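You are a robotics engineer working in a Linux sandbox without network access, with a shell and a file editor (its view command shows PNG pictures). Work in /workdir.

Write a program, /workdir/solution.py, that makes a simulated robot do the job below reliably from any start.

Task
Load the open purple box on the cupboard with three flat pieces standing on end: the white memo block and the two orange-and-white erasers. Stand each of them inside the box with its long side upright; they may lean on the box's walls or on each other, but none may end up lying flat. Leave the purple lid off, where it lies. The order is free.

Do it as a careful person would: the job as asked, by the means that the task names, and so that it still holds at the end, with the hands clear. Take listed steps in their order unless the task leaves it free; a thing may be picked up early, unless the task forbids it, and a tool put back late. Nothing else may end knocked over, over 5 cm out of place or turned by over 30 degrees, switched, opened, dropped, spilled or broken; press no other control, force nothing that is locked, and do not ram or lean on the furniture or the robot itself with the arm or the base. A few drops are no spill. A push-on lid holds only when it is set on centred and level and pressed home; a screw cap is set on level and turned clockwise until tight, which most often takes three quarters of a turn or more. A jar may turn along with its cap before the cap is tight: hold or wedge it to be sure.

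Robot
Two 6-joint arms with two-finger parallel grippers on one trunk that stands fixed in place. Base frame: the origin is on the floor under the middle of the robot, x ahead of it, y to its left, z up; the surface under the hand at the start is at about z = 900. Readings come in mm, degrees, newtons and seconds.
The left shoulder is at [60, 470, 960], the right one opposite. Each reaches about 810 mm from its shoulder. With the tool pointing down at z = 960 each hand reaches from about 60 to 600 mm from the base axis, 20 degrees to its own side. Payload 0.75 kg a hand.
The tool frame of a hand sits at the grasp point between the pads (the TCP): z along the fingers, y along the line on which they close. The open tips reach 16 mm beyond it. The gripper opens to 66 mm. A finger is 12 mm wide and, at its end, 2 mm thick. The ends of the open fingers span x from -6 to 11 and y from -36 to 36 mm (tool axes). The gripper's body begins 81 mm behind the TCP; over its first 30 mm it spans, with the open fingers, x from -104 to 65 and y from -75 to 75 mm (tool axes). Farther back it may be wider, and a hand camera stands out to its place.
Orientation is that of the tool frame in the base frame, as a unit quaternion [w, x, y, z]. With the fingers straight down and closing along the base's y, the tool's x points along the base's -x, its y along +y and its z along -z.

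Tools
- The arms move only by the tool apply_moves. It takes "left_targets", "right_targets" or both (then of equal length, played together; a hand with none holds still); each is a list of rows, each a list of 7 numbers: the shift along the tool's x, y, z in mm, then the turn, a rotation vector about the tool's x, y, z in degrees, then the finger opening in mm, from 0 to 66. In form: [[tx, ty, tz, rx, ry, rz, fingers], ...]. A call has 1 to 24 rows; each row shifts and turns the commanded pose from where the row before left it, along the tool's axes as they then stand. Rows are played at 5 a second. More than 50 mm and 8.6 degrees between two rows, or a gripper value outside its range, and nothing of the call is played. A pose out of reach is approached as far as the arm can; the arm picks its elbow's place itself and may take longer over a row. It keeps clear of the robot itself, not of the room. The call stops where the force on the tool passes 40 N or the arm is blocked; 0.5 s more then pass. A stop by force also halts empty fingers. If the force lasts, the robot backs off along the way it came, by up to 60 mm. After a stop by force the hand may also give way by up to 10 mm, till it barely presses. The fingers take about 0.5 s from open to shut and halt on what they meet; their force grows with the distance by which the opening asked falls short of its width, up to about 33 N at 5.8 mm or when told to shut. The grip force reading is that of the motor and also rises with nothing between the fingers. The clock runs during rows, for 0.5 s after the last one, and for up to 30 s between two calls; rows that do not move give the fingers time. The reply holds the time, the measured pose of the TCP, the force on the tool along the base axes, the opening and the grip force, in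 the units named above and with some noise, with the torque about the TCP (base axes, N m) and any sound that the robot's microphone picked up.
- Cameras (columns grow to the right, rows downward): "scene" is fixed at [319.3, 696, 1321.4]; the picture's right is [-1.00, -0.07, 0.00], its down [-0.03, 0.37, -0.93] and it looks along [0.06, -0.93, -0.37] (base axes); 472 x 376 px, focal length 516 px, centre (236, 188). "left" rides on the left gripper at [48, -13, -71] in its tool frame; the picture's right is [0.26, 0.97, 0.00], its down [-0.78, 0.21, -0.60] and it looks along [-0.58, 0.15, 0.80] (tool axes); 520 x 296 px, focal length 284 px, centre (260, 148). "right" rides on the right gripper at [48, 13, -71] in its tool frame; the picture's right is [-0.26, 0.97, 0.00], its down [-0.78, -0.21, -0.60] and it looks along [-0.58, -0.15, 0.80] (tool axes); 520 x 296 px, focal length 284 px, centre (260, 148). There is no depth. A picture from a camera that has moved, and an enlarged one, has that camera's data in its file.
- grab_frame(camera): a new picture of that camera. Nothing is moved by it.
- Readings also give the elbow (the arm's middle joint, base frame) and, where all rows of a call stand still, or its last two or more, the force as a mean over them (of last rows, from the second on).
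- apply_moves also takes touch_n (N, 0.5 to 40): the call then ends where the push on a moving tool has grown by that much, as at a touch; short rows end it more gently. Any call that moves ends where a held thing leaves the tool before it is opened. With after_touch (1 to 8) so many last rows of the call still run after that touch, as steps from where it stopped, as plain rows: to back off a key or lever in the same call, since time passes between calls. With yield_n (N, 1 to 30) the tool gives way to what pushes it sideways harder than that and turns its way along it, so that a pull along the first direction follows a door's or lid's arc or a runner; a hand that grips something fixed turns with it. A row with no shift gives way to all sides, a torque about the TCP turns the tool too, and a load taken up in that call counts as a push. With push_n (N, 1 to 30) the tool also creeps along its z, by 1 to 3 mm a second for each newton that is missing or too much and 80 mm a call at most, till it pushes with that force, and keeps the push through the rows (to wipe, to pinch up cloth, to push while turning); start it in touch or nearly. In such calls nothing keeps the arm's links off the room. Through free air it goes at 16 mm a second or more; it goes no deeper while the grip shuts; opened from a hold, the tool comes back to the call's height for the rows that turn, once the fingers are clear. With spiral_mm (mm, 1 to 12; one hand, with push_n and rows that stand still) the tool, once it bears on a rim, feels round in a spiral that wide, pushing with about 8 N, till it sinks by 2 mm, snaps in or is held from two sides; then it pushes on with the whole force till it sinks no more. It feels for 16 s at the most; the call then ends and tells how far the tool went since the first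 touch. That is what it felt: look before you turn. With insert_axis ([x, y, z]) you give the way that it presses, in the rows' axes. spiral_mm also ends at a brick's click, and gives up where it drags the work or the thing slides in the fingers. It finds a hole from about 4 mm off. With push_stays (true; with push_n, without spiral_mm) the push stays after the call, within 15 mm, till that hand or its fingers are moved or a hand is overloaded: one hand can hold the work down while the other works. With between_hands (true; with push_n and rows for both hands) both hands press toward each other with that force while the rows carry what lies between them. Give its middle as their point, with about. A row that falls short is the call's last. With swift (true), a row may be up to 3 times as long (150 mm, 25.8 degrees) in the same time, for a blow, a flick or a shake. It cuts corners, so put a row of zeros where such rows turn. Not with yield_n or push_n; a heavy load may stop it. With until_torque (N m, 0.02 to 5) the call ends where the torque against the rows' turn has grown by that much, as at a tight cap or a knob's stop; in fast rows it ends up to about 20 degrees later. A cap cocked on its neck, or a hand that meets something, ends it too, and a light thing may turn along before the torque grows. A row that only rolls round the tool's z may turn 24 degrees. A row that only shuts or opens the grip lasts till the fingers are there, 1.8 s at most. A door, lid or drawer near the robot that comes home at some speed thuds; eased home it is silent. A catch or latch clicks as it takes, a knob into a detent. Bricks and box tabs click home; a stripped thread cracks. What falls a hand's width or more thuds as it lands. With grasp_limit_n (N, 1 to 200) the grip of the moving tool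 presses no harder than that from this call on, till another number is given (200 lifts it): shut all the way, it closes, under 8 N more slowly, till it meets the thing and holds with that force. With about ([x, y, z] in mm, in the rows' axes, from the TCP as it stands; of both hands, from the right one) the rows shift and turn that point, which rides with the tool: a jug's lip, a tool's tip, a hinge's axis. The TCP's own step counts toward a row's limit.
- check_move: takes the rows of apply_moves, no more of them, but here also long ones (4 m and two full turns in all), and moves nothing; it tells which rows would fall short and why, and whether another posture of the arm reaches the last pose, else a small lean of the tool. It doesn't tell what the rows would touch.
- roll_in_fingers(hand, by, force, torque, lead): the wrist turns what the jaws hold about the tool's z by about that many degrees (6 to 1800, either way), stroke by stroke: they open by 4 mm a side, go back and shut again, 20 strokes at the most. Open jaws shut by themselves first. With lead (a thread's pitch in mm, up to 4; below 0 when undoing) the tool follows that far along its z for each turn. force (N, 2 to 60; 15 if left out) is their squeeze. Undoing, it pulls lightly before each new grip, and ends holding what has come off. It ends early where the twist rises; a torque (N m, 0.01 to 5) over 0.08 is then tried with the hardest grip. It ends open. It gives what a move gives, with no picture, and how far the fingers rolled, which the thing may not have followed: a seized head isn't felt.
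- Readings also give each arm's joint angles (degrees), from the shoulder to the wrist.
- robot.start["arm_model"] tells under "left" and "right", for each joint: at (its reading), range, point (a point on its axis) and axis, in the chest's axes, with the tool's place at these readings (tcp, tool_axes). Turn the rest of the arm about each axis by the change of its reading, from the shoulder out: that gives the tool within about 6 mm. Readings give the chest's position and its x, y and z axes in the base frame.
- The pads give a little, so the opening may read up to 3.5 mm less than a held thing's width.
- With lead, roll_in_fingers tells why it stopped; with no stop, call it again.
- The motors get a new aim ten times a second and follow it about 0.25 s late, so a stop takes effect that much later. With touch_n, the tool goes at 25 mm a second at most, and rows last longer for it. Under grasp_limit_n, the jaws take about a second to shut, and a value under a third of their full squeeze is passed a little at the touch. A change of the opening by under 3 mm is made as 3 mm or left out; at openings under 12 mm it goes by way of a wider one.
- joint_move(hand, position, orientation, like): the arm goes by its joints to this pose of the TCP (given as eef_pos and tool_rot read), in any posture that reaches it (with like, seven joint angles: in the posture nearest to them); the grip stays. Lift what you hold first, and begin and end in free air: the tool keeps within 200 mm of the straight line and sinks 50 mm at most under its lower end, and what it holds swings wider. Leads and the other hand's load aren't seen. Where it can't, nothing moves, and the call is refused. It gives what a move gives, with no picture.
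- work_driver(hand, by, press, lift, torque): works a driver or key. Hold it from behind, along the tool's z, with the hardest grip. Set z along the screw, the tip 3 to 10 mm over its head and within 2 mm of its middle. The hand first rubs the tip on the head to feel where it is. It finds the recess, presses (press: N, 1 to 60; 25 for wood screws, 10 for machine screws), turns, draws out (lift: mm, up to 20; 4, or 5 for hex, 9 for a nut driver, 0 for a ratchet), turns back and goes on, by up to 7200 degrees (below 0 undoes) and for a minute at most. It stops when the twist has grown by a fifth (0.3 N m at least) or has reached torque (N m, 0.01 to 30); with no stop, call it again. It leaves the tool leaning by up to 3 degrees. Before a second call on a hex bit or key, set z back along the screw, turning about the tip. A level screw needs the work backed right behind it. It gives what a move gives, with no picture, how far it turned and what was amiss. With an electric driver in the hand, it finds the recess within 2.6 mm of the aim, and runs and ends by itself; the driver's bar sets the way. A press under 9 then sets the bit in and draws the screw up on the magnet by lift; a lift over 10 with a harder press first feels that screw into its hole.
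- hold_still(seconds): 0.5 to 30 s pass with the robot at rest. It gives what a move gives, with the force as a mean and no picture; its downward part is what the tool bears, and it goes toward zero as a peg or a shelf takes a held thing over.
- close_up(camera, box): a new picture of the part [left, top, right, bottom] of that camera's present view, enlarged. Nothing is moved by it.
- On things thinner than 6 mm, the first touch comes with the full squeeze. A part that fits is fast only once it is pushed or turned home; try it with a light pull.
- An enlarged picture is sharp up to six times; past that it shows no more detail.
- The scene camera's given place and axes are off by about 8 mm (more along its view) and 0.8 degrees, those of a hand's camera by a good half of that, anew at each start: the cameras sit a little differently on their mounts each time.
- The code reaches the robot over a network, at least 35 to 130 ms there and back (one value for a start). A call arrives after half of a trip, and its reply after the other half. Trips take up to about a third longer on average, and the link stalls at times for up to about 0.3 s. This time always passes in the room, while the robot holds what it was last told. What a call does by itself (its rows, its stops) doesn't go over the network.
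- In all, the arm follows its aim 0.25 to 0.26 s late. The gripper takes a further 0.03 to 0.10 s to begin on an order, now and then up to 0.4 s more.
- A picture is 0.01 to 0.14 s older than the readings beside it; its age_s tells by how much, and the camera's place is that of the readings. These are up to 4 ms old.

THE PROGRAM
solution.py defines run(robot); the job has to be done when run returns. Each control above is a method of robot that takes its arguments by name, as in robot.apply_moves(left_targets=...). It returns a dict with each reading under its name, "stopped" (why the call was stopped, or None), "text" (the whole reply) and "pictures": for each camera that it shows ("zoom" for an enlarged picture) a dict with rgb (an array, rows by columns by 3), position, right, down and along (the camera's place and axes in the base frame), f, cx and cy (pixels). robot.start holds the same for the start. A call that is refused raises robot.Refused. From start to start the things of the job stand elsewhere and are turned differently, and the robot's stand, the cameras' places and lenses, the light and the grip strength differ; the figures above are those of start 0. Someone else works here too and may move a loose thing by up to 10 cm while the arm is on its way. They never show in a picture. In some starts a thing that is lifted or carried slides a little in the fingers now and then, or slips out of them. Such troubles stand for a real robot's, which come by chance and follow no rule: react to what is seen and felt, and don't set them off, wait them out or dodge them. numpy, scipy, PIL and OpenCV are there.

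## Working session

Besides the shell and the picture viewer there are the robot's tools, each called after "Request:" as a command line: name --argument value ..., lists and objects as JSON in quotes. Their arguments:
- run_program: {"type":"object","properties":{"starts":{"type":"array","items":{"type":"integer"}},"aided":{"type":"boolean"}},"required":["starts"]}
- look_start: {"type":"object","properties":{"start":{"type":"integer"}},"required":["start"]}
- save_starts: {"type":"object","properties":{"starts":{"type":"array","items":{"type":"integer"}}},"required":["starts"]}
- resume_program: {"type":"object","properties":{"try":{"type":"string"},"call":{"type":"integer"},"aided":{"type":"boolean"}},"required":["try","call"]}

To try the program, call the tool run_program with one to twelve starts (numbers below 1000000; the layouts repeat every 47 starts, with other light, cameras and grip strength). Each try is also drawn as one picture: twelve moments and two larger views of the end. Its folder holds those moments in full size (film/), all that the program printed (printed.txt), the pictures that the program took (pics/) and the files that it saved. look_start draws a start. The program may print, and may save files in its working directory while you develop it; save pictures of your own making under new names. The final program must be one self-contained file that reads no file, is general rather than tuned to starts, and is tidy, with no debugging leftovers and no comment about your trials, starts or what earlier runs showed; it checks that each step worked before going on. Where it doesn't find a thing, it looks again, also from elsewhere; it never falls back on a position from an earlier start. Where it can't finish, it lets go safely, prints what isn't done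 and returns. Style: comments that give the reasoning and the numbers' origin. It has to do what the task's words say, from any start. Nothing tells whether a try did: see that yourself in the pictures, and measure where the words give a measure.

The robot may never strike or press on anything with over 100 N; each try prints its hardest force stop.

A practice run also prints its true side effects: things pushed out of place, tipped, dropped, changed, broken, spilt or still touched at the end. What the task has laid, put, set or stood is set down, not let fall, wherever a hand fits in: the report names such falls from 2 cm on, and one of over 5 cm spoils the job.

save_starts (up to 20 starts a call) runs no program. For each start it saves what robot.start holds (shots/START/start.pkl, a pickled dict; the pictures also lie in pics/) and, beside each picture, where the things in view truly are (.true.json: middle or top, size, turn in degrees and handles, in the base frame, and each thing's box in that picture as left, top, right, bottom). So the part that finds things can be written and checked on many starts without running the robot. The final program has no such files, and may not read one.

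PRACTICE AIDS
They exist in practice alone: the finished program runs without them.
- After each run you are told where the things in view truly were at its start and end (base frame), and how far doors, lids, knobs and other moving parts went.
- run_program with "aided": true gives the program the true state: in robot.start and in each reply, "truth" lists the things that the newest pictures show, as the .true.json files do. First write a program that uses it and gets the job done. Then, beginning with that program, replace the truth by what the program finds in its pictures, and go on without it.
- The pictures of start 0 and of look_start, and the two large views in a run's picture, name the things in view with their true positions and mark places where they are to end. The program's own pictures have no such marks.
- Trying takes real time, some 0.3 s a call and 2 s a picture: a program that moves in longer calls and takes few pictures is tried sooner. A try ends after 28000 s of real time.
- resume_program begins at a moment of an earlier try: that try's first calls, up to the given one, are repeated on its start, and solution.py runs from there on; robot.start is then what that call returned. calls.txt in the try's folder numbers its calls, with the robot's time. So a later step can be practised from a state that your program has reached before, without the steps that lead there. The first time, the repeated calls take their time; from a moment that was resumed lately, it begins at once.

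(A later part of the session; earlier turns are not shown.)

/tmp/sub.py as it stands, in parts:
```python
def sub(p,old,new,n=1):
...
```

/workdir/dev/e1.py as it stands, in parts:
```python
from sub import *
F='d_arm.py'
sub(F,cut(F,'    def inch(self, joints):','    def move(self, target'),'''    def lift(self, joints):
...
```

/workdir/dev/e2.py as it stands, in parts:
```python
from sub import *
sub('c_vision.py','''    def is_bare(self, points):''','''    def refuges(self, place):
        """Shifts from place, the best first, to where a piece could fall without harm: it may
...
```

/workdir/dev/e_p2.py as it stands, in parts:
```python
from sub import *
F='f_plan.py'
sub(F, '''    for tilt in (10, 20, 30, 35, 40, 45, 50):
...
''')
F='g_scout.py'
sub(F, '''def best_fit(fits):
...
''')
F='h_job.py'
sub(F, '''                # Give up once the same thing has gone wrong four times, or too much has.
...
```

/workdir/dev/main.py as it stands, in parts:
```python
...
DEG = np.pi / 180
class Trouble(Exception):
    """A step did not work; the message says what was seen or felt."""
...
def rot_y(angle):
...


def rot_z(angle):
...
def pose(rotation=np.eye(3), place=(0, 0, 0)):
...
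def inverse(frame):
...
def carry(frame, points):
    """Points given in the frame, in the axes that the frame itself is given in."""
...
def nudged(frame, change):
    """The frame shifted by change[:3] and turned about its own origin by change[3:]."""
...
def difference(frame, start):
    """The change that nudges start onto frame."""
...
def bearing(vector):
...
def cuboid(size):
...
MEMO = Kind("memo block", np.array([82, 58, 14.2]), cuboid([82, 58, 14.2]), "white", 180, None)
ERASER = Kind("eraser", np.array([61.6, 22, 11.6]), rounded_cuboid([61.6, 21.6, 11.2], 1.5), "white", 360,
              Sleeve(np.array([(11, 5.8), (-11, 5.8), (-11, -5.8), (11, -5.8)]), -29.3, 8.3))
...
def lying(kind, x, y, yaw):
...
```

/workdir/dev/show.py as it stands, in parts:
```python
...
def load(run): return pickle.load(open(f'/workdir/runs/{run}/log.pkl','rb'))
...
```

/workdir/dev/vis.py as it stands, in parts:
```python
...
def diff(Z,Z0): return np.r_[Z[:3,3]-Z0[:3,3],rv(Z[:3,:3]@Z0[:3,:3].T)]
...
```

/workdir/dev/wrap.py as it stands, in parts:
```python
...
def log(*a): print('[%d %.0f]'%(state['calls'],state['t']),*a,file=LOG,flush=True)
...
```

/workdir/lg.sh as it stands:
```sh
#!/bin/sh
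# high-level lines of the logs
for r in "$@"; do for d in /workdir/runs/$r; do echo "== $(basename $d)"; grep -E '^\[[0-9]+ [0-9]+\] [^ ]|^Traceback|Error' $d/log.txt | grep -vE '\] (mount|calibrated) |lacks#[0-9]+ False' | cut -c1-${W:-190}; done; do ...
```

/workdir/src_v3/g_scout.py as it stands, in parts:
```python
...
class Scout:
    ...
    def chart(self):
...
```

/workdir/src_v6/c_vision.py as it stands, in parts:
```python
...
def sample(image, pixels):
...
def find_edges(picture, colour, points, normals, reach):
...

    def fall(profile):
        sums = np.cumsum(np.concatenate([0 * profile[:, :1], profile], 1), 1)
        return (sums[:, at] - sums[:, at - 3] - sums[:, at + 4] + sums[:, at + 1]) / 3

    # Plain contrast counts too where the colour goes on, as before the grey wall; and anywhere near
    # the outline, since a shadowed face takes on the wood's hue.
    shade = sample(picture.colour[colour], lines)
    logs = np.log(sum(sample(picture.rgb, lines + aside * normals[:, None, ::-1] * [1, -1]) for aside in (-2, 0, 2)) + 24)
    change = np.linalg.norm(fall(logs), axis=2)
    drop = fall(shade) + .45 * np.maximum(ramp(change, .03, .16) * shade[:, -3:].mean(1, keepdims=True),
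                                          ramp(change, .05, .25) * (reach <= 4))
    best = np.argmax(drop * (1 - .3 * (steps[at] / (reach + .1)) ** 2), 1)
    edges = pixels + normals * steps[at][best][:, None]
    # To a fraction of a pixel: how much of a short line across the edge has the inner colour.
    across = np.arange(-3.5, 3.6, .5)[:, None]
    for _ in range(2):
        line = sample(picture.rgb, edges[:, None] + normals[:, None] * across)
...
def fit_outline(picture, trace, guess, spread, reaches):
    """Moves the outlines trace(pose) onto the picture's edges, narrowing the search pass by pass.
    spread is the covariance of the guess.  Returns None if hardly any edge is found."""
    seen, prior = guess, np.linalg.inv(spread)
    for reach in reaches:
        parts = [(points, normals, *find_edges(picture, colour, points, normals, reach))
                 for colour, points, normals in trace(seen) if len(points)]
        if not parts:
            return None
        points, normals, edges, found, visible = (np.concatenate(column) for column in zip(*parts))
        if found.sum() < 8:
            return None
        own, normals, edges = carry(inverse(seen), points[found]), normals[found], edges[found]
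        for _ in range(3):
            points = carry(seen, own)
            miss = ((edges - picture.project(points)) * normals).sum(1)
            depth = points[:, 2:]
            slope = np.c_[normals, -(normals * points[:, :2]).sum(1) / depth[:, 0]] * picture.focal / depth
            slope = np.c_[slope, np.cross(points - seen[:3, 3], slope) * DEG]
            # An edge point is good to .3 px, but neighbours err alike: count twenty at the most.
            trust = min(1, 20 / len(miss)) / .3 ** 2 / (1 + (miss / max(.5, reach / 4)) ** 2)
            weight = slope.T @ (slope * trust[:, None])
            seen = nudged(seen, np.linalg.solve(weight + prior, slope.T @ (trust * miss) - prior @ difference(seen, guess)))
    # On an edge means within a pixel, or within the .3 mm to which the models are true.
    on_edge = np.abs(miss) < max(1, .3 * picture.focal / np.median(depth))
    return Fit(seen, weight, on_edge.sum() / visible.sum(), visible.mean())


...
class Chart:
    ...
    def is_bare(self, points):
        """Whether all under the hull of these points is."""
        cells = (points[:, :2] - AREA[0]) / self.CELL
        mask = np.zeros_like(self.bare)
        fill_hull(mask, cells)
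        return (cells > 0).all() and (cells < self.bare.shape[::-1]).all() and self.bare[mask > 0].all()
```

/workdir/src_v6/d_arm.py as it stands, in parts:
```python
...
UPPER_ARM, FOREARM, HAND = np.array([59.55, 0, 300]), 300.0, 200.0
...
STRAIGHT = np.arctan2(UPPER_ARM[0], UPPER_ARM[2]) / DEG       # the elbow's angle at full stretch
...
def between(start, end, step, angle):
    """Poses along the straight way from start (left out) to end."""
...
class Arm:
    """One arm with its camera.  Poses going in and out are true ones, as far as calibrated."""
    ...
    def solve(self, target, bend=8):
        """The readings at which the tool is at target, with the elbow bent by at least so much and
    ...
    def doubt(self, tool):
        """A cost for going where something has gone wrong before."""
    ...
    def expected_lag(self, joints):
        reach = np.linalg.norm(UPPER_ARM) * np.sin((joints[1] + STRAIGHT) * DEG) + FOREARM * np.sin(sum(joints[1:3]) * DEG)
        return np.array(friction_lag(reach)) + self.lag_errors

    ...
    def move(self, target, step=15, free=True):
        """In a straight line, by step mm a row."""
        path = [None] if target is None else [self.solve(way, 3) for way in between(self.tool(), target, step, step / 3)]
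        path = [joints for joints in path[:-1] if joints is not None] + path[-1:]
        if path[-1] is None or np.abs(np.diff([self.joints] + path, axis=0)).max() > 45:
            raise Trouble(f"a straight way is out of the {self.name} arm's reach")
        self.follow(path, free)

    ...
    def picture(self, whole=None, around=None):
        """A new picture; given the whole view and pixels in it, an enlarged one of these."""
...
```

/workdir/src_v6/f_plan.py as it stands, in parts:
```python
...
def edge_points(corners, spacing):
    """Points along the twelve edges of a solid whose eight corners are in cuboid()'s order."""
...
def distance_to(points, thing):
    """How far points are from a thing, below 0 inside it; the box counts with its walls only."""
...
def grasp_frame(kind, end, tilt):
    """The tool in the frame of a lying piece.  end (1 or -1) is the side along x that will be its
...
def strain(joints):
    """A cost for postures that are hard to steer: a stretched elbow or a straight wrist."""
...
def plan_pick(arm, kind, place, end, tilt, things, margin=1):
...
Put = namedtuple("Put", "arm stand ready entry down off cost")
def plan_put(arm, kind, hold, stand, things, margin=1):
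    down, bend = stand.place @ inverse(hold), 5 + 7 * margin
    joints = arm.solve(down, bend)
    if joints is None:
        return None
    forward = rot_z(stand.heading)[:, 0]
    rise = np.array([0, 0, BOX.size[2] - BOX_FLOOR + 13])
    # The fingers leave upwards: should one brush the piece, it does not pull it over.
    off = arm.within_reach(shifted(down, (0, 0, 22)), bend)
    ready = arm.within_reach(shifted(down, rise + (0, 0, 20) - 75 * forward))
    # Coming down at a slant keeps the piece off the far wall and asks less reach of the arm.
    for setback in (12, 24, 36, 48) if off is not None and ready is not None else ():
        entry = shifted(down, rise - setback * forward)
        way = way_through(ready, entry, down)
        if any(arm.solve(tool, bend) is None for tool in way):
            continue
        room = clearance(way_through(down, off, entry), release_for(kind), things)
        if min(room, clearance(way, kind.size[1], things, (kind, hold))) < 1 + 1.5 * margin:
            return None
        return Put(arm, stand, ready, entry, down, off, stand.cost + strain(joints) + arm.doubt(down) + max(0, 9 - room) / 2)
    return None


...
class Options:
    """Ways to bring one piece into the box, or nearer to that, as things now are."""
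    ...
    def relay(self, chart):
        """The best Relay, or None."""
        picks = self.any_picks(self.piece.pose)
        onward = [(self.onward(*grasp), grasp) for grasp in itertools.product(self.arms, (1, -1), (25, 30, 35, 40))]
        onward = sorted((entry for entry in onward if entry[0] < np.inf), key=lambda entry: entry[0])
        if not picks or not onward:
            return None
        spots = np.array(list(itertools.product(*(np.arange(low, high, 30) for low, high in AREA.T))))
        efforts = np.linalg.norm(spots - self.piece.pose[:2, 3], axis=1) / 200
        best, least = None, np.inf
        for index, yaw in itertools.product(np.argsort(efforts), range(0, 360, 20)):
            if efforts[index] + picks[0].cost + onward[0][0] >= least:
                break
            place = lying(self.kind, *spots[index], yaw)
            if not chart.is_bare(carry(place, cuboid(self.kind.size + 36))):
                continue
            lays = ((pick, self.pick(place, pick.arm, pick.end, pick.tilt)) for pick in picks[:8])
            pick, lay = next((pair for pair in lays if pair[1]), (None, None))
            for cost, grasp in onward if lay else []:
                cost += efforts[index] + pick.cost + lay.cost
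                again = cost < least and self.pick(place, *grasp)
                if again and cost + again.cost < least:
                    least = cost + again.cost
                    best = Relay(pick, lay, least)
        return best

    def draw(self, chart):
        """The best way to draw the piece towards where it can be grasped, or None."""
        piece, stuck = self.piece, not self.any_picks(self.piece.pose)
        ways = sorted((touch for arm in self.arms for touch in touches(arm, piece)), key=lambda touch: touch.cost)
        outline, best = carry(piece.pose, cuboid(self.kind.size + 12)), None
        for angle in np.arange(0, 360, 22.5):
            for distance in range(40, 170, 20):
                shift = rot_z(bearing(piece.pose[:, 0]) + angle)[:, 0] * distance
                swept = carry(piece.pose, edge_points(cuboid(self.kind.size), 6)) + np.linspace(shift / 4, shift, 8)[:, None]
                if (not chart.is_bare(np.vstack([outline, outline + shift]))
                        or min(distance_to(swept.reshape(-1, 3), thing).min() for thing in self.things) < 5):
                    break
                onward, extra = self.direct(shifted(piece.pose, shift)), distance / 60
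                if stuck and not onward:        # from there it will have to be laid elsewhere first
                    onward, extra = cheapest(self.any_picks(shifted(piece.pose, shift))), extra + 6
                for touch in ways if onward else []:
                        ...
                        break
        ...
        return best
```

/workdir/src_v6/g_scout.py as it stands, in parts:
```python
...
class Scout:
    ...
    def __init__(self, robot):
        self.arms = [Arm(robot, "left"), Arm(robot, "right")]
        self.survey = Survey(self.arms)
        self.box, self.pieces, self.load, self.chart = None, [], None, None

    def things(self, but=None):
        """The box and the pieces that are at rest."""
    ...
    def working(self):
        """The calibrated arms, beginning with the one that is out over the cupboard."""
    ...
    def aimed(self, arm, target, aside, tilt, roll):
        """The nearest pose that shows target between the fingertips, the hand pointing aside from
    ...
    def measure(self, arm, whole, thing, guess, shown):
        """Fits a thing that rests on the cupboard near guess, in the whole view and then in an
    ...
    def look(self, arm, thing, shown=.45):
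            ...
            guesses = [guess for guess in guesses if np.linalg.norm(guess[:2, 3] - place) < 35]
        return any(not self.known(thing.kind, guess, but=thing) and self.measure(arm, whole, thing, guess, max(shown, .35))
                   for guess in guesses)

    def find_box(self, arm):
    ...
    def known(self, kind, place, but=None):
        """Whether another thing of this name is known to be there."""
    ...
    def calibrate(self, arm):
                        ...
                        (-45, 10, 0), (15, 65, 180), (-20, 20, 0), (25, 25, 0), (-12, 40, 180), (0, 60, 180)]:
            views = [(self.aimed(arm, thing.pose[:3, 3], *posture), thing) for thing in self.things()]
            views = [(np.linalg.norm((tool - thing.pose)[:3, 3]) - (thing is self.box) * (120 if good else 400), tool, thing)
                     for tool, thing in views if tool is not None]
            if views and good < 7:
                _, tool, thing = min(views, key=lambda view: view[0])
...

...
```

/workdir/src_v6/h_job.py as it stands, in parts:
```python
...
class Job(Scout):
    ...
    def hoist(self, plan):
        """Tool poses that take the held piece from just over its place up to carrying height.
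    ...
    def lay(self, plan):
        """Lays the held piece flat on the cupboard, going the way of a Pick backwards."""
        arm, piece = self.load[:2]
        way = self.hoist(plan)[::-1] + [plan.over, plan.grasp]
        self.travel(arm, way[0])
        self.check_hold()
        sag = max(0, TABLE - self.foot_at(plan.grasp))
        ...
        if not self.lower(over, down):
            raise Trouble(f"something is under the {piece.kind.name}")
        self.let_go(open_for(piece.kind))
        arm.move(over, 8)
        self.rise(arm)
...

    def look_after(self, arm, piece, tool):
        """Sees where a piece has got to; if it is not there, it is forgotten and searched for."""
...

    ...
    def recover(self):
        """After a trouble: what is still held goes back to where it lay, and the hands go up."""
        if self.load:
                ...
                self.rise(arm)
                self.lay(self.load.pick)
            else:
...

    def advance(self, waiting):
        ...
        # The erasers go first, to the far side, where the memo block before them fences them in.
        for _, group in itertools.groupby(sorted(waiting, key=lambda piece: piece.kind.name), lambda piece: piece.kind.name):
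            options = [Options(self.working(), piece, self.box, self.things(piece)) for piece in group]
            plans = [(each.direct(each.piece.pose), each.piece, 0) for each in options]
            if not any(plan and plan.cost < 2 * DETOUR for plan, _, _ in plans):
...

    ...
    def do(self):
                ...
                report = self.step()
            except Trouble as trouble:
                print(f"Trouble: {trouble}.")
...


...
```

```bash
cd /workdir/dev; python3 - <<'E'
from sub import *
sub('c_vision.py','''    logs = np.log(sum(sample(picture.rgb, lines + aside * normals[:, None, ::-1] * [1, -1]) for aside in (-2, 0, 2)) + 24)
''','''    tangents = normals[:, None, ::-1] * [1, -1]
    logs = np.log(sum(sample(picture.rgb, lines + aside * tangents) for aside in (-2, 0, 2)) + 24)
''')
sub('c_vision.py','''            seen = nudged(seen, np.linalg.solve(weight + prior, slope.T @ (trust * miss) - prior @ difference(seen, guess)))
''','''            pull = slope.T @ (trust * miss) - prior @ difference(seen, guess)
            seen = nudged(seen, np.linalg.solve(weight + prior, pull))
''')
sub('d_arm.py','''        reach = np.linalg.norm(UPPER_ARM) * np.sin((joints[1] + STRAIGHT) * DEG) + FOREARM * np.sin(sum(joints[1:3]) * DEG)
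''','''        reach = (rot_y(joints[1]) @ (UPPER_ARM + rot_y(joints[2])[:, 2] * FOREARM))[0]
''')
sub('d_arm.py','''        path = [None] if target is None else [self.solve(way, 3) for way in between(self.tool(), target, step, step / 3)]
        path = [joints for joints in path[:-1] if joints is not None] + path[-1:]
        if path[-1] is None or np.abs(np.diff([self.joints] + path, axis=0)).max() > 45:
            raise Trouble(f"a straight way is out of the {self.name} arm's reach")
''','''        if target is None or self.solve(target, 3) is None:
            raise Trouble(f"a pose is out of the {self.name} arm's reach")
        path = [self.solve(way, 3) for way in between(self.tool(), target, step, step / 3)]
        path = [joints for joints in path if joints is not None]
        if np.abs(np.diff([self.joints] + path, axis=0)).max() > 45:
            raise Trouble(f"the {self.name} arm would have to flip a joint on a straight way")
''')
sub('f_plan.py','''        return Put(arm, stand, ready, entry, down, off, stand.cost + strain(joints) + arm.doubt(down) + max(0, 9 - room) / 2)
''','''        cost = stand.cost + strain(joints) + arm.doubt(down) + max(0, 9 - room) / 2
        return Put(arm, stand, ready, entry, down, off, cost)
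''')
sub('f_plan.py','''        outline, best = carry(piece.pose, cuboid(self.kind.size + 12)), None
''','''        outline, best = carry(piece.pose, cuboid(self.kind.size + 12)), None
        edges = carry(piece.pose, edge_points(cuboid(self.kind.size), 6))
''')
sub('f_plan.py','''                swept = carry(piece.pose, edge_points(cuboid(self.kind.size), 6)) + np.linspace(shift / 4, shift, 8)[:, None]
''','''                swept = (edges + np.linspace(shift / 4, shift, 8)[:, None]).reshape(-1, 3)
''')
sub('f_plan.py','''distance_to(swept.reshape(-1, 3), thing)''','''distance_to(swept, thing)''')
sub('g_scout.py','''        return any(not self.known(thing.kind, guess, but=thing) and self.measure(arm, whole, thing, guess, max(shown, .35))
                   for guess in guesses)
''','''        return any(self.measure(arm, whole, thing, guess, max(shown, .35))
                   for guess in guesses if not self.known(thing.kind, guess, but=thing))
''')
sub('g_scout.py','''            views = [(self.aimed(arm, thing.pose[:3, 3], *posture), thing) for thing in self.things()]
            views = [(np.linalg.norm((tool - thing.pose)[:3, 3]) - (thing is self.box) * (120 if good else 400), tool, thing)
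                     for tool, thing in views if tool is not None]
''','''            favour = 120 if good else 400       # by how many mm the box may be farther off than a piece
            views = [(self.aimed(arm, thing.pose[:3, 3], *posture), thing) for thing in self.things()]
            views = [(np.linalg.norm((tool - thing.pose)[:3, 3]) - favour * (thing is self.box), tool, thing)
                     for tool, thing in views if tool is not None]
''')
sub('h_job.py','''        for _, group in itertools.groupby(sorted(waiting, key=lambda piece: piece.kind.name), lambda piece: piece.kind.name):
            options = [Options(self.working(), piece, self.box, self.things(piece)) for piece in group]
''','''        for name in sorted({piece.kind.name for piece in waiting}, key=[ERASER.name, MEMO.name].index):
            options = [Options(self.working(), piece, self.box, self.things(piece))
                       for piece in waiting if piece.kind.name == name]
''')
sub('h_job.py','''        arm, piece = self.load[:2]
        way = self.hoist(plan)[::-1] + [plan.over, plan.grasp]
''','''        arm, piece = self.load[:2]
        arm.failed.append(plan.grasp)
        way = self.hoist(plan)[::-1] + [plan.over, plan.grasp]
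''')
sub('h_job.py','''            raise Trouble(f"something is under the {piece.kind.name}")
''','''            raise Trouble(f"something is under the {piece.kind.name}")
        arm.failed.pop()
''')
sub('h_job.py','''    def look_after(self, arm''','''    def way_back(self):
        """The Pick by which the held piece was taken; if that has failed, one for bare wood near there."""
        arm, piece, _, pick = self.load
        kind, taken = piece.kind, pick.grasp @ inverse(grasp_frame(piece.kind, pick.end, pick.tilt))
        if not arm.doubt(pick.grasp):
            return pick
        for skew, distance, angle in itertools.product(range(0, 360, 45), range(40, 200, 40), range(0, 360, 45)):
            place = lying(kind, *(taken[:2, 3] + rot_z(angle)[:2, 0] * distance), bearing(taken[:, 0]) + skew)
            plan = self.chart.has_room(kind, place) and plan_pick(arm, kind, place, pick.end, pick.tilt, self.things())
            if plan and not arm.doubt(plan.grasp):
                return plan
        return pick

    def look_after(self, arm''')
sub('h_job.py','self.lay(self.load.pick)','self.lay(self.way_back())')
sub('h_job.py','"""After a trouble: what is still held goes back to where it lay, and the hands go up."""','"""After a trouble: what is still held is laid down, and the hands go up."""')
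sub('c_vision.py','''        return (cells > 0).all() and (cells < self.bare.shape[::-1]).all() and self.bare[mask > 0].all()
''','''        return (cells > 0).all() and (cells < self.bare.shape[::-1]).all() and self.bare[mask > 0].all()

    def has_room(self, kind, place):
        """Whether a piece can be laid there, with 18 mm all round for the fingers."""
        return self.is_bare(carry(place, cuboid(kind.size + 36)))
''')
sub('f_plan.py','if not chart.is_bare(carry(place, cuboid(self.kind.size + 36))):','if not chart.has_room(self.kind, place):')
sub('g_scout.py','''        self.arms = [Arm(robot, "left"), Arm(robot, "right")]
''','''        self.robot, self.arms = robot, [Arm(robot, "left"), Arm(robot, "right")]
''')
sub('h_job.py','except Trouble as trouble:','except (Trouble, self.robot.Refused) as trouble:')
E
cd ..; ./build.sh; awk 'length>120{print FILENAME":"FNR": "length": "$0}' src/*.py; python3 - <<'E'
import sys; sys.path.insert(0,'dev')
import main as m, numpy as np
j=np.array([10,20,70,0,50,0.])
print((m.rot_y(j[1]) @ (m.UPPER_ARM + m.rot_y(j[2])[:, 2] * m.FOREARM))[0], np.linalg.norm(m.UPPER_ARM) * np.sin((j[1] + m.STRAIGHT) * m.DEG) + m.FOREARM * np.sin(sum(j[1:3]) * m.DEG))
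E
cp dev/wrapper.py solution.py
```

```text
458.5647385655015 458.56473856550144
```

Request:
run_program --starts '[235,238,239,241,242,243,244,245,246,247,248,250]'

```text
start 235: the program ran to its end; ended at 433 s after 382 calls; force stops 0; side effects: none; picture: runs/042_start235/film.png
truly, at the start (base frame, mm): memo block middle [479.0, 24.0, 907.0], turned 42.0 degrees; eraser middle [353.0, 144.0, 906.0], turned 24.0 degrees; eraser middle [429.0, -72.0, 906.0], turned 106.0 degrees; slot box middle [540.0, -116.0, 929.0], turned 82.0 degrees; slotted lid middle [580.0, -240.0, 904.0], turned 0.0 degrees; notebook middle [580.0, 330.0, 906.0], turned 90.0 degrees
truly, at the end (base frame, mm): memo block middle [553.0, -135.0, 945.0], turned -148.0 degrees; slot box top [540.0, -116.0, 904.0], turned 82.0 degrees; eraser middle [565.0, -81.0, 935.0], turned -138.0 degrees; eraser middle [528.0, -77.0, 935.0], turned 42.0 degrees; notebook middle [580.0, 330.0, 906.0], turned 90.0 degrees; slotted lid middle [580.0, -240.0, 904.0], turned 0.0 degrees
truly, parts that move: right cupboard door slides from 0 (shut) to 335 (open) mm: 0 at the start, 0 to 0 on the way, 0 at the end
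All three pieces were stood in the box.
done t 433.3 calls 382

start 238: the program ran to its end; ended at 420 s after 385 calls; force stops 0; side effects: none; picture: runs/042_start238/film.png
truly, at the start (base frame, mm): memo block middle [572.0, 106.0, 907.0], turned -72.0 degrees; eraser middle [481.0, 172.0, 906.0], turned 134.0 degrees; eraser middle [347.0, -57.0, 906.0], turned 134.0 degrees; slot box middle [576.0, -11.0, 929.0], turned 169.0 degrees; slotted lid middle [580.0, -190.0, 904.0], turned 0.0 degrees; notebook middle [580.0, 380.0, 906.0], turned 90.0 degrees; book middle [543.0, 526.0, 1017.0], turned -90.0 degrees
truly, at the end (base frame, mm): memo block middle [574.0, -19.0, 945.0], turned 18.0 degrees; slot box top [575.0, -11.0, 904.0], turned 169.0 degrees; eraser middle [587.0, -39.0, 935.0], turned -48.0 degrees; eraser middle [573.0, 25.0, 935.0], turned 132.0 degrees; notebook middle [580.0, 380.0, 906.0], turned 90.0 degrees
truly, parts that move: right cupboard door slides from 0 (shut) to 335 (open) mm: 0 at the start, 0 to 0 on the way, 0 at the end
All three pieces were stood in the box.
done t 419.9 calls 385

start 239: the program ran to its end; ended at 369 s after 354 calls; force stops 0; side effects: none; picture: runs/042_start239/film.png
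truly, at the start (base frame, mm): memo block middle [701.0, 161.0, 907.0], turned 58.0 degrees; eraser middle [433.0, 63.0, 906.0], turned 173.0 degrees; eraser middle [445.0, -32.0, 906.0], turned 88.0 degrees; slot box middle [639.0, 8.0, 929.0], turned 46.0 degrees; slotted lid middle [630.0, -240.0, 904.0], turned 0.0 degrees
truly, at the end (base frame, mm): memo block middle [628.0, 16.0, 945.0], turned -135.0 degrees; eraser middle [660.0, 16.0, 935.0], turned 161.0 degrees; eraser middle [630.0, -13.0, 935.0], turned 162.0 degrees; book middle [593.0, 476.0, 1017.0], turned -90.0 degrees; notebook middle [630.0, 330.0, 906.0], turned 90.0 degrees
truly, parts that move: right cupboard door slides from 0 (shut) to 335 (open) mm: 0 at the start, 0 to 0 on the way, 0 at the end
Trouble: the left arm stopped in row 6 (left hand): the held thing left the tool; the commanded pose is now the measured one.
All three pieces were stood in the box.
done t 369.4 calls 354

start 241: the program ran to its end; ended at 601 s after 553 calls; force stops 0; side effects: none; picture: runs/042_start241/film.png
truly, at the start (base frame, mm): memo block middle [613.0, 254.0, 907.0], turned 153.0 degrees; eraser middle [461.0, 275.0, 906.0], turned -37.0 degrees; eraser middle [338.0, -12.0, 906.0], turned 99.0 degrees; slot box middle [499.0, 42.0, 929.0], turned 9.0 degrees; notebook middle [580.0, 430.0, 906.0], turned 90.0 degrees; book middle [543.0, 576.0, 1017.0], turned -90.0 degrees; book middle [543.0, 613.0, 1017.0], turned -90.0 degrees; glue stick middle [380.0, 650.0, 948.0], turned 0.0 degrees
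truly, at the end (base frame, mm): memo block middle [519.0, 51.0, 945.0], turned -81.0 degrees; slot box top [499.0, 42.0, 904.0], turned 9.0 degrees; eraser middle [538.0, 30.0, 935.0], turned 159.0 degrees; eraser middle [496.0, 3.0, 935.0], turned -22.0 degrees; glue stick middle [380.0, 650.0, 948.0], turned 0.0 degrees; book middle [543.0, 576.0, 1017.0], turned -90.0 degrees; book middle [543.0, 613.0, 1017.0], turned -90.0 degrees; notebook middle [580.0, 430.0, 906.0], turned 90.0 degrees; book middle [543.0, 650.0, 1017.0], turned -90.0 degrees
Trouble: neither arm can get at the memo block.
All three pieces were stood in the box. The last look did not show one eraser.
done t 601.4 calls 552

start 242: the program ran to its end; ended at 382 s after 315 calls; force stops 0; side effects: none; picture: runs/042_start242/film.png
truly, at the start (base frame, mm): memo block middle [433.0, 196.0, 907.0], turned 160.0 degrees; eraser middle [329.0, 132.0, 906.0], turned 19.0 degrees; eraser middle [362.0, 8.0, 906.0], turned -106.0 degrees; notebook middle [580.0, 430.0, 906.0], turned 90.0 degrees; book middle [543.0, 576.0, 1017.0], turned -90.0 degrees; book middle [543.0, 613.0, 1017.0], turned -90.0 degrees; slot box middle [544.0, 50.0, 929.0], turned -63.0 degrees; book middle [543.0, 650.0, 1017.0], turned -90.0 degrees; slotted lid middle [580.0, -140.0, 904.0], turned 0.0 degrees
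truly, at the end (base frame, mm): memo block middle [577.0, 57.0, 945.0], turned -78.0 degrees; slot box top [545.0, 50.0, 904.0], turned -63.0 degrees; eraser middle [543.0, 24.0, 935.0], turned 143.0 degrees; eraser middle [548.0, 9.0, 935.0], turned 143.0 degrees; notebook middle [580.0, 430.0, 906.0], turned 90.0 degrees
truly, parts that move: right cupboard door slides from 0 (shut) to 335 (open) mm: 0 at the start, 0 to 0 on the way, 0 at the end
All three pieces were stood in the box.
done t 381.6 calls 315

start 243: the program ran to its end; ended at 443 s after 365 calls; force stops 0; side effects: none; picture: runs/042_start243/film.png
truly, at the start (base frame, mm): memo block middle [602.0, 280.0, 907.0], turned -180.0 degrees; eraser middle [402.0, 119.0, 906.0], turned -102.0 degrees; eraser middle [345.0, 78.0, 906.0], turned -53.0 degrees; slotted lid middle [580.0, -90.0, 904.0], turned 0.0 degrees; notebook middle [580.0, 480.0, 906.0], turned 90.0 degrees; slot box middle [640.0, 99.0, 929.0], turned 53.0 degrees; book middle [543.0, 626.0, 1017.0], turned -90.0 degrees
truly, at the end (base frame, mm): memo block middle [651.0, 89.0, 945.0], turned 54.0 degrees; slot box top [641.0, 99.0, 904.0], turned 53.0 degrees; eraser middle [658.0, 76.0, 935.0], turned 143.0 degrees; eraser middle [678.0, 84.0, 935.0], turned 143.0 degrees; notebook middle [580.0, 480.0, 906.0], turned 90.0 degrees
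truly, parts that move: right cupboard door slides from 0 (shut) to 335 (open) mm: 0 at the start, 0 to 0 on the way, 0 at the end
Trouble: the eraser is no longer where it was.
All three pieces were stood in the box. The last look did not show one eraser.
done t 442.5 calls 365

start 244: the program ran to its end; ended at 437 s after 390 calls; force stops 0; side effects: none; picture: runs/042_start244/film.png
truly, at the start (base frame, mm): memo block middle [561.0, 195.0, 907.0], turned -107.0 degrees; eraser middle [409.0, 162.0, 906.0], turned -124.0 degrees; eraser middle [511.0, -184.0, 906.0], turned -17.0 degrees; slot box middle [560.0, 88.0, 929.0], turned -93.0 degrees; slotted lid middle [630.0, -140.0, 904.0], turned 0.0 degrees
truly, at the end (base frame, mm): memo block middle [582.0, 85.0, 945.0], turned 86.0 degrees; slot box top [559.0, 88.0, 904.0], turned -93.0 degrees; eraser middle [540.0, 52.0, 935.0], turned 152.0 degrees; eraser middle [597.0, 95.0, 935.0], turned -28.0 degrees; book middle [593.0, 576.0, 1017.0], turned -90.0 degrees
All three pieces were stood in the box.
done t 436.7 calls 390

start 245: the program ran to its end; ended at 637 s after 526 calls; force stops 0; side effects: none; picture: runs/042_start245/film.png
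truly, at the start (base frame, mm): memo block middle [628.0, 239.0, 907.0], turned 43.0 degrees; eraser middle [392.0, 10.0, 906.0], turned -116.0 degrees; eraser middle [455.0, -172.0, 906.0], turned -20.0 degrees; glue stick middle [380.0, 650.0, 948.0], turned 0.0 degrees; book middle [543.0, 650.0, 1017.0], turned -90.0 degrees; book middle [543.0, 613.0, 1017.0], turned -90.0 degrees; book middle [543.0, 576.0, 1017.0], turned -90.0 degrees; slot box middle [509.0, 33.0, 929.0], turned 19.0 degrees; slotted lid middle [580.0, -140.0, 904.0], turned 0.0 degrees; notebook middle [580.0, 430.0, 906.0], turned 90.0 degrees
truly, at the end (base frame, mm): memo block middle [532.0, 40.0, 945.0], turned -71.0 degrees; slot box top [509.0, 33.0, 904.0], turned 19.0 degrees; eraser middle [507.0, -9.0, 935.0], turned 3.0 degrees; eraser middle [539.0, 62.0, 935.0], turned -177.0 degrees; glue stick middle [380.0, 650.0, 948.0], turned 0.0 degrees; book middle [543.0, 576.0, 1017.0], turned -90.0 degrees; book middle [543.0, 613.0, 1017.0], turned -90.0 degrees; notebook middle [580.0, 430.0, 906.0], turned 90.0 degrees; book middle [543.0, 650.0, 1017.0], turned -90.0 degrees
Trouble: the eraser is no longer where it was.
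Trouble: the left arm stopped in row 6 (left hand): the held thing left the tool; the commanded pose is now the measured one.
Trouble: the left arm stopped in row 7 (left hand): the held thing left the tool; the commanded pose is now the measured one.
Trouble: the left arm stopped in row 9 (left hand): the held thing left the tool; the commanded pose is now the measured one.
Trouble: the left arm stopped in row 1 (left hand): the held thing left the tool; the commanded pose is now the measured one.
All three pieces were stood in the box. The last look did not show one eraser.
done t 637.3 calls 526

start 246: the simulator could not run this start; take another

start 247: the program ran to its end; ended at 451 s after 433 calls; force stops 0; side effects: none; picture: runs/042_start247/film.png
truly, at the start (base frame, mm): memo block middle [633.0, 289.0, 907.0], turned 102.0 degrees; eraser middle [327.0, 211.0, 906.0], turned 91.0 degrees; eraser middle [394.0, 46.0, 906.0], turned -164.0 degrees; slotted lid middle [580.0, 10.0, 904.0], turned 0.0 degrees; slot box middle [633.0, 139.0, 929.0], turned 173.0 degrees
truly, at the end (base frame, mm): memo block middle [631.0, 136.0, 945.0], turned -94.0 degrees; slot box top [631.0, 136.0, 904.0], turned 176.0 degrees; eraser middle [647.0, 113.0, 935.0], turned 149.0 degrees; eraser middle [665.0, 126.0, 935.0], turned -31.0 degrees
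truly, parts that move: right cupboard door slides from 0 (shut) to 335 (open) mm: 0 at the start, 0 to 0 on the way, 0 at the end
All three pieces were stood in the box. The last look did not show one eraser.
done t 450.9 calls 433

start 248: the program ran to its end; ended at 435 s after 378 calls; force stops 0; side effects: none; picture: runs/042_start248/film.png
truly, at the start (base frame, mm): memo block middle [619.0, 121.0, 907.0], turned 3.0 degrees; eraser middle [526.0, 188.0, 906.0], turned -8.0 degrees; eraser middle [341.0, -67.0, 906.0], turned -126.0 degrees; slot box middle [557.0, -22.0, 929.0], turned 48.0 degrees; notebook middle [580.0, 380.0, 906.0], turned 90.0 degrees; book middle [543.0, 526.0, 1017.0], turned -90.0 degrees; slotted lid middle [580.0, -190.0, 904.0], turned 0.0 degrees; book middle [543.0, 563.0, 1017.0], turned -90.0 degrees
truly, at the end (base frame, mm): memo block middle [564.0, -33.0, 945.0], turned -142.0 degrees; slot box top [557.0, -22.0, 904.0], turned 48.0 degrees; eraser middle [561.0, -56.0, 935.0], turned 148.0 degrees; eraser middle [567.0, 16.0, 935.0], turned -31.0 degrees; notebook middle [580.0, 380.0, 906.0], turned 90.0 degrees; slotted lid middle [580.0, -190.0, 904.0], turned 0.0 degrees
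All three pieces were stood in the box.
done t 435.0 calls 378

start 250: the program ran to its end; ended at 431 s after 380 calls; force stops 0; side effects: none; picture: runs/042_start250/film.png
truly, at the start (base frame, mm): memo block middle [533.0, 240.0, 907.0], turned 148.0 degrees; eraser middle [536.0, 143.0, 906.0], turned 27.0 degrees; eraser middle [388.0, -55.0, 906.0], turned 112.0 degrees; notebook middle [580.0, 380.0, 906.0], turned 90.0 degrees; book middle [543.0, 526.0, 1017.0], turned -90.0 degrees; book middle [543.0, 563.0, 1017.0], turned -90.0 degrees; book middle [543.0, 600.0, 1017.0], turned -90.0 degrees; slotted lid middle [580.0, -190.0, 904.0], turned 0.0 degrees; slot box middle [590.0, 28.0, 929.0], turned -107.0 degrees
truly, at the end (base frame, mm): memo block middle [593.0, 26.0, 945.0], turned 73.0 degrees; slot box top [590.0, 28.0, 904.0], turned -107.0 degrees; eraser middle [627.0, 30.0, 935.0], turned -179.0 degrees; eraser middle [610.0, 29.0, 935.0], turned 1.0 degrees; book middle [543.0, 526.0, 1017.0], turned -90.0 degrees; book middle [543.0, 563.0, 1017.0], turned -90.0 degrees; book middle [543.0, 600.0, 1017.0], turned -90.0 degrees; notebook middle [580.0, 380.0, 906.0], turned 90.0 degrees; slotted lid middle [580.0, -190.0, 904.0], turned 0.0 degrees
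Trouble: the memo block is no longer where it was.
All three pieces were stood in the box. The last look did not show one eraser.
done t 430.8 calls 380
```

```bash
cd /workdir; W=200 ./lg.sh '042_start247' '042_start241' | grep -vE 'standing#|fallen#'
```

```text
== 042_start247
[51 46] LOOK FAILED #16 box
[144 135] PICK eraser left -1 35 cost 0.6
[176 182] hold#65 True 0.73/0.66 [0.2 2.5 0.3 0.4 0.1 0.8] at [405.1  37.3 905.6] yaw -169.2 tilt 0.4 w 21.0 
[177 184] hoist [[374.0, 32.0, 957.0], [434.0, 72.0, 957.0], [434.0, 72.0, 1037.0]] 0.0s
[202 209] hold#80 True 0.81/0.88 [-0.2  1.5  0.3 -3.2 -0.2 -1.6] at [ 666.   112.1 1003.6] yaw 37.2 tilt 86.8 w 21.0 
[203 209] LOOK FAILED #81 box
[210 218] lowered [ 0.2  0.1  1.1 -0.2 -0.4  0.1]
[210 218] let go [679.5 112.6 935.7] yaw -5.0 tilt 87.0 q [48. 47.]
[219 226] PUT done 
[219 226] PICK eraser left 1 35 cost 1.3
[251 267] hold#96 True 0.76/0.89 [-2.9  4.1  4.4 -2.5 -0.6 -0.5] at [337.2 209.4 903.5] yaw 91.7 tilt 1.8 w 21.0 
[252 269] hoist [[337.0, 173.0, 957.0], [457.0, 233.0, 957.0], [457.0, 233.0, 1037.0]] 0.1s
[257 275] hold#98 True 0.77/0.87 [ 2.5 -1.5 -3.7  1.9  0.9  1.3] at [ 454.9  259.3 1018.2] yaw 90.5 tilt 1.8 w 21.0 
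[280 305] lowered [ 1.9 -0.1 -0.6 -0.2 -0.7  0.1]
[280 305] let go [658.9 101.8 934.9] yaw 162.3 tilt 87.2 q [61. 35.]
[289 314] PUT done 
[289 314] PICK memo block left 1 35 cost 0.3
[321 346] hold#121 True 1.00/0.88 [-0.2  2.9  0.6 -0.2  0.5  0.3] at [647.3 278.7 906.8] yaw 8.1 tilt 0.4 w 57.1 
[322 348] hoist [[608.0, 276.0, 960.0], [568.0, 276.0, 960.0], [568.0, 276.0, 1040.0]] 0.0s
[346 373] lowered [ 0.9  1.1 -1.   0.1 -0.6  0.3]
[346 373] let go [642.1 124.2 944.5] yaw 168.0 tilt 88.6 q [65. 42.]
[355 381] PUT done 
[429 445] inspected, unseen ['eraser']
== 042_start241
[93 96] LOOK FAILED #36 eraser
[135 134] PICK eraser left 1 35 cost 0.3
[149 167] hold#60 True 0.97/0.64 [-1.8 -0.   2.6  0.  -0.5 -0. ] at [462.4 275.3 905. ] yaw -36.6 tilt 1.2 w 21.1 
[150 169] hoist [[435.0, 296.0, 957.0], [435.0, 276.0, 957.0], [435.0, 276.0, 1037.0]] 0.0s
[169 188] LOOK FAILED #70 box
[176 196] lowered [ 1.6 -0.8 -0.2  0.2 -1.  -0.2]
[176 196] let go [538.6  31.4 934.9] yaw -171.3 tilt 87.6 q [50. 65.]
[185 204] PUT done 
[185 204] PICK eraser left -1 35 cost 0.4
[200 229] hoist [[333.0, 21.0, 958.0], [413.0, -39.0, 958.0], [413.0, -39.0, 1038.0]] 0.1s
[217 247] LOOK FAILED #93 box
[225 258] lowered [-0.1 -1.5  0.2 -0.7 -0.3 -0.2]
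[225 258] let go [496.4   4.8 935. ] yaw -84.0 tilt 87.2 q [73. 43.]
[234 268] PUT done 
[260 292] RECOVER 
[306 337] DRAW [613.7 256.5 906.7] yaw 63.5 tilt 0.1 -> [576.  223.7] open 19
[329 377] drawn [563.1 209.3 907.1] yaw 57.6 tilt 0.2
[355 401] PICK memo block left 1 5 cost 1.2
[374 428] hoist [[518.0, 205.0, 1038.0]] 0.0s
[377 431] LAY [523.6 200.  918.2]
[377 431] hoist [[523.0, 200.0, 1038.0]] 0.0s
[385 442] lowered [ 0.8  0.5 -0.6  0.  -0.3 -0.3]
[385 442] let go [551.1 200.2 907. ] yaw -0.7 tilt 0.6 q [63. 76.]
[393 451] PICK memo block left 1 35 cost -0.1
[408 465] hoist [[513.0, 201.0, 1040.0]] 0.0s
[433 493] lowered [ 1.7 -0.6 -0.7 -0.1 -0.6 -0.2]
[433 493] let go [520.4  52.1 944.7] yaw -162.8 tilt 88.6 q [61. 64.]
[442 501] PUT done 
[548 595] inspected, unseen ['eraser']
```

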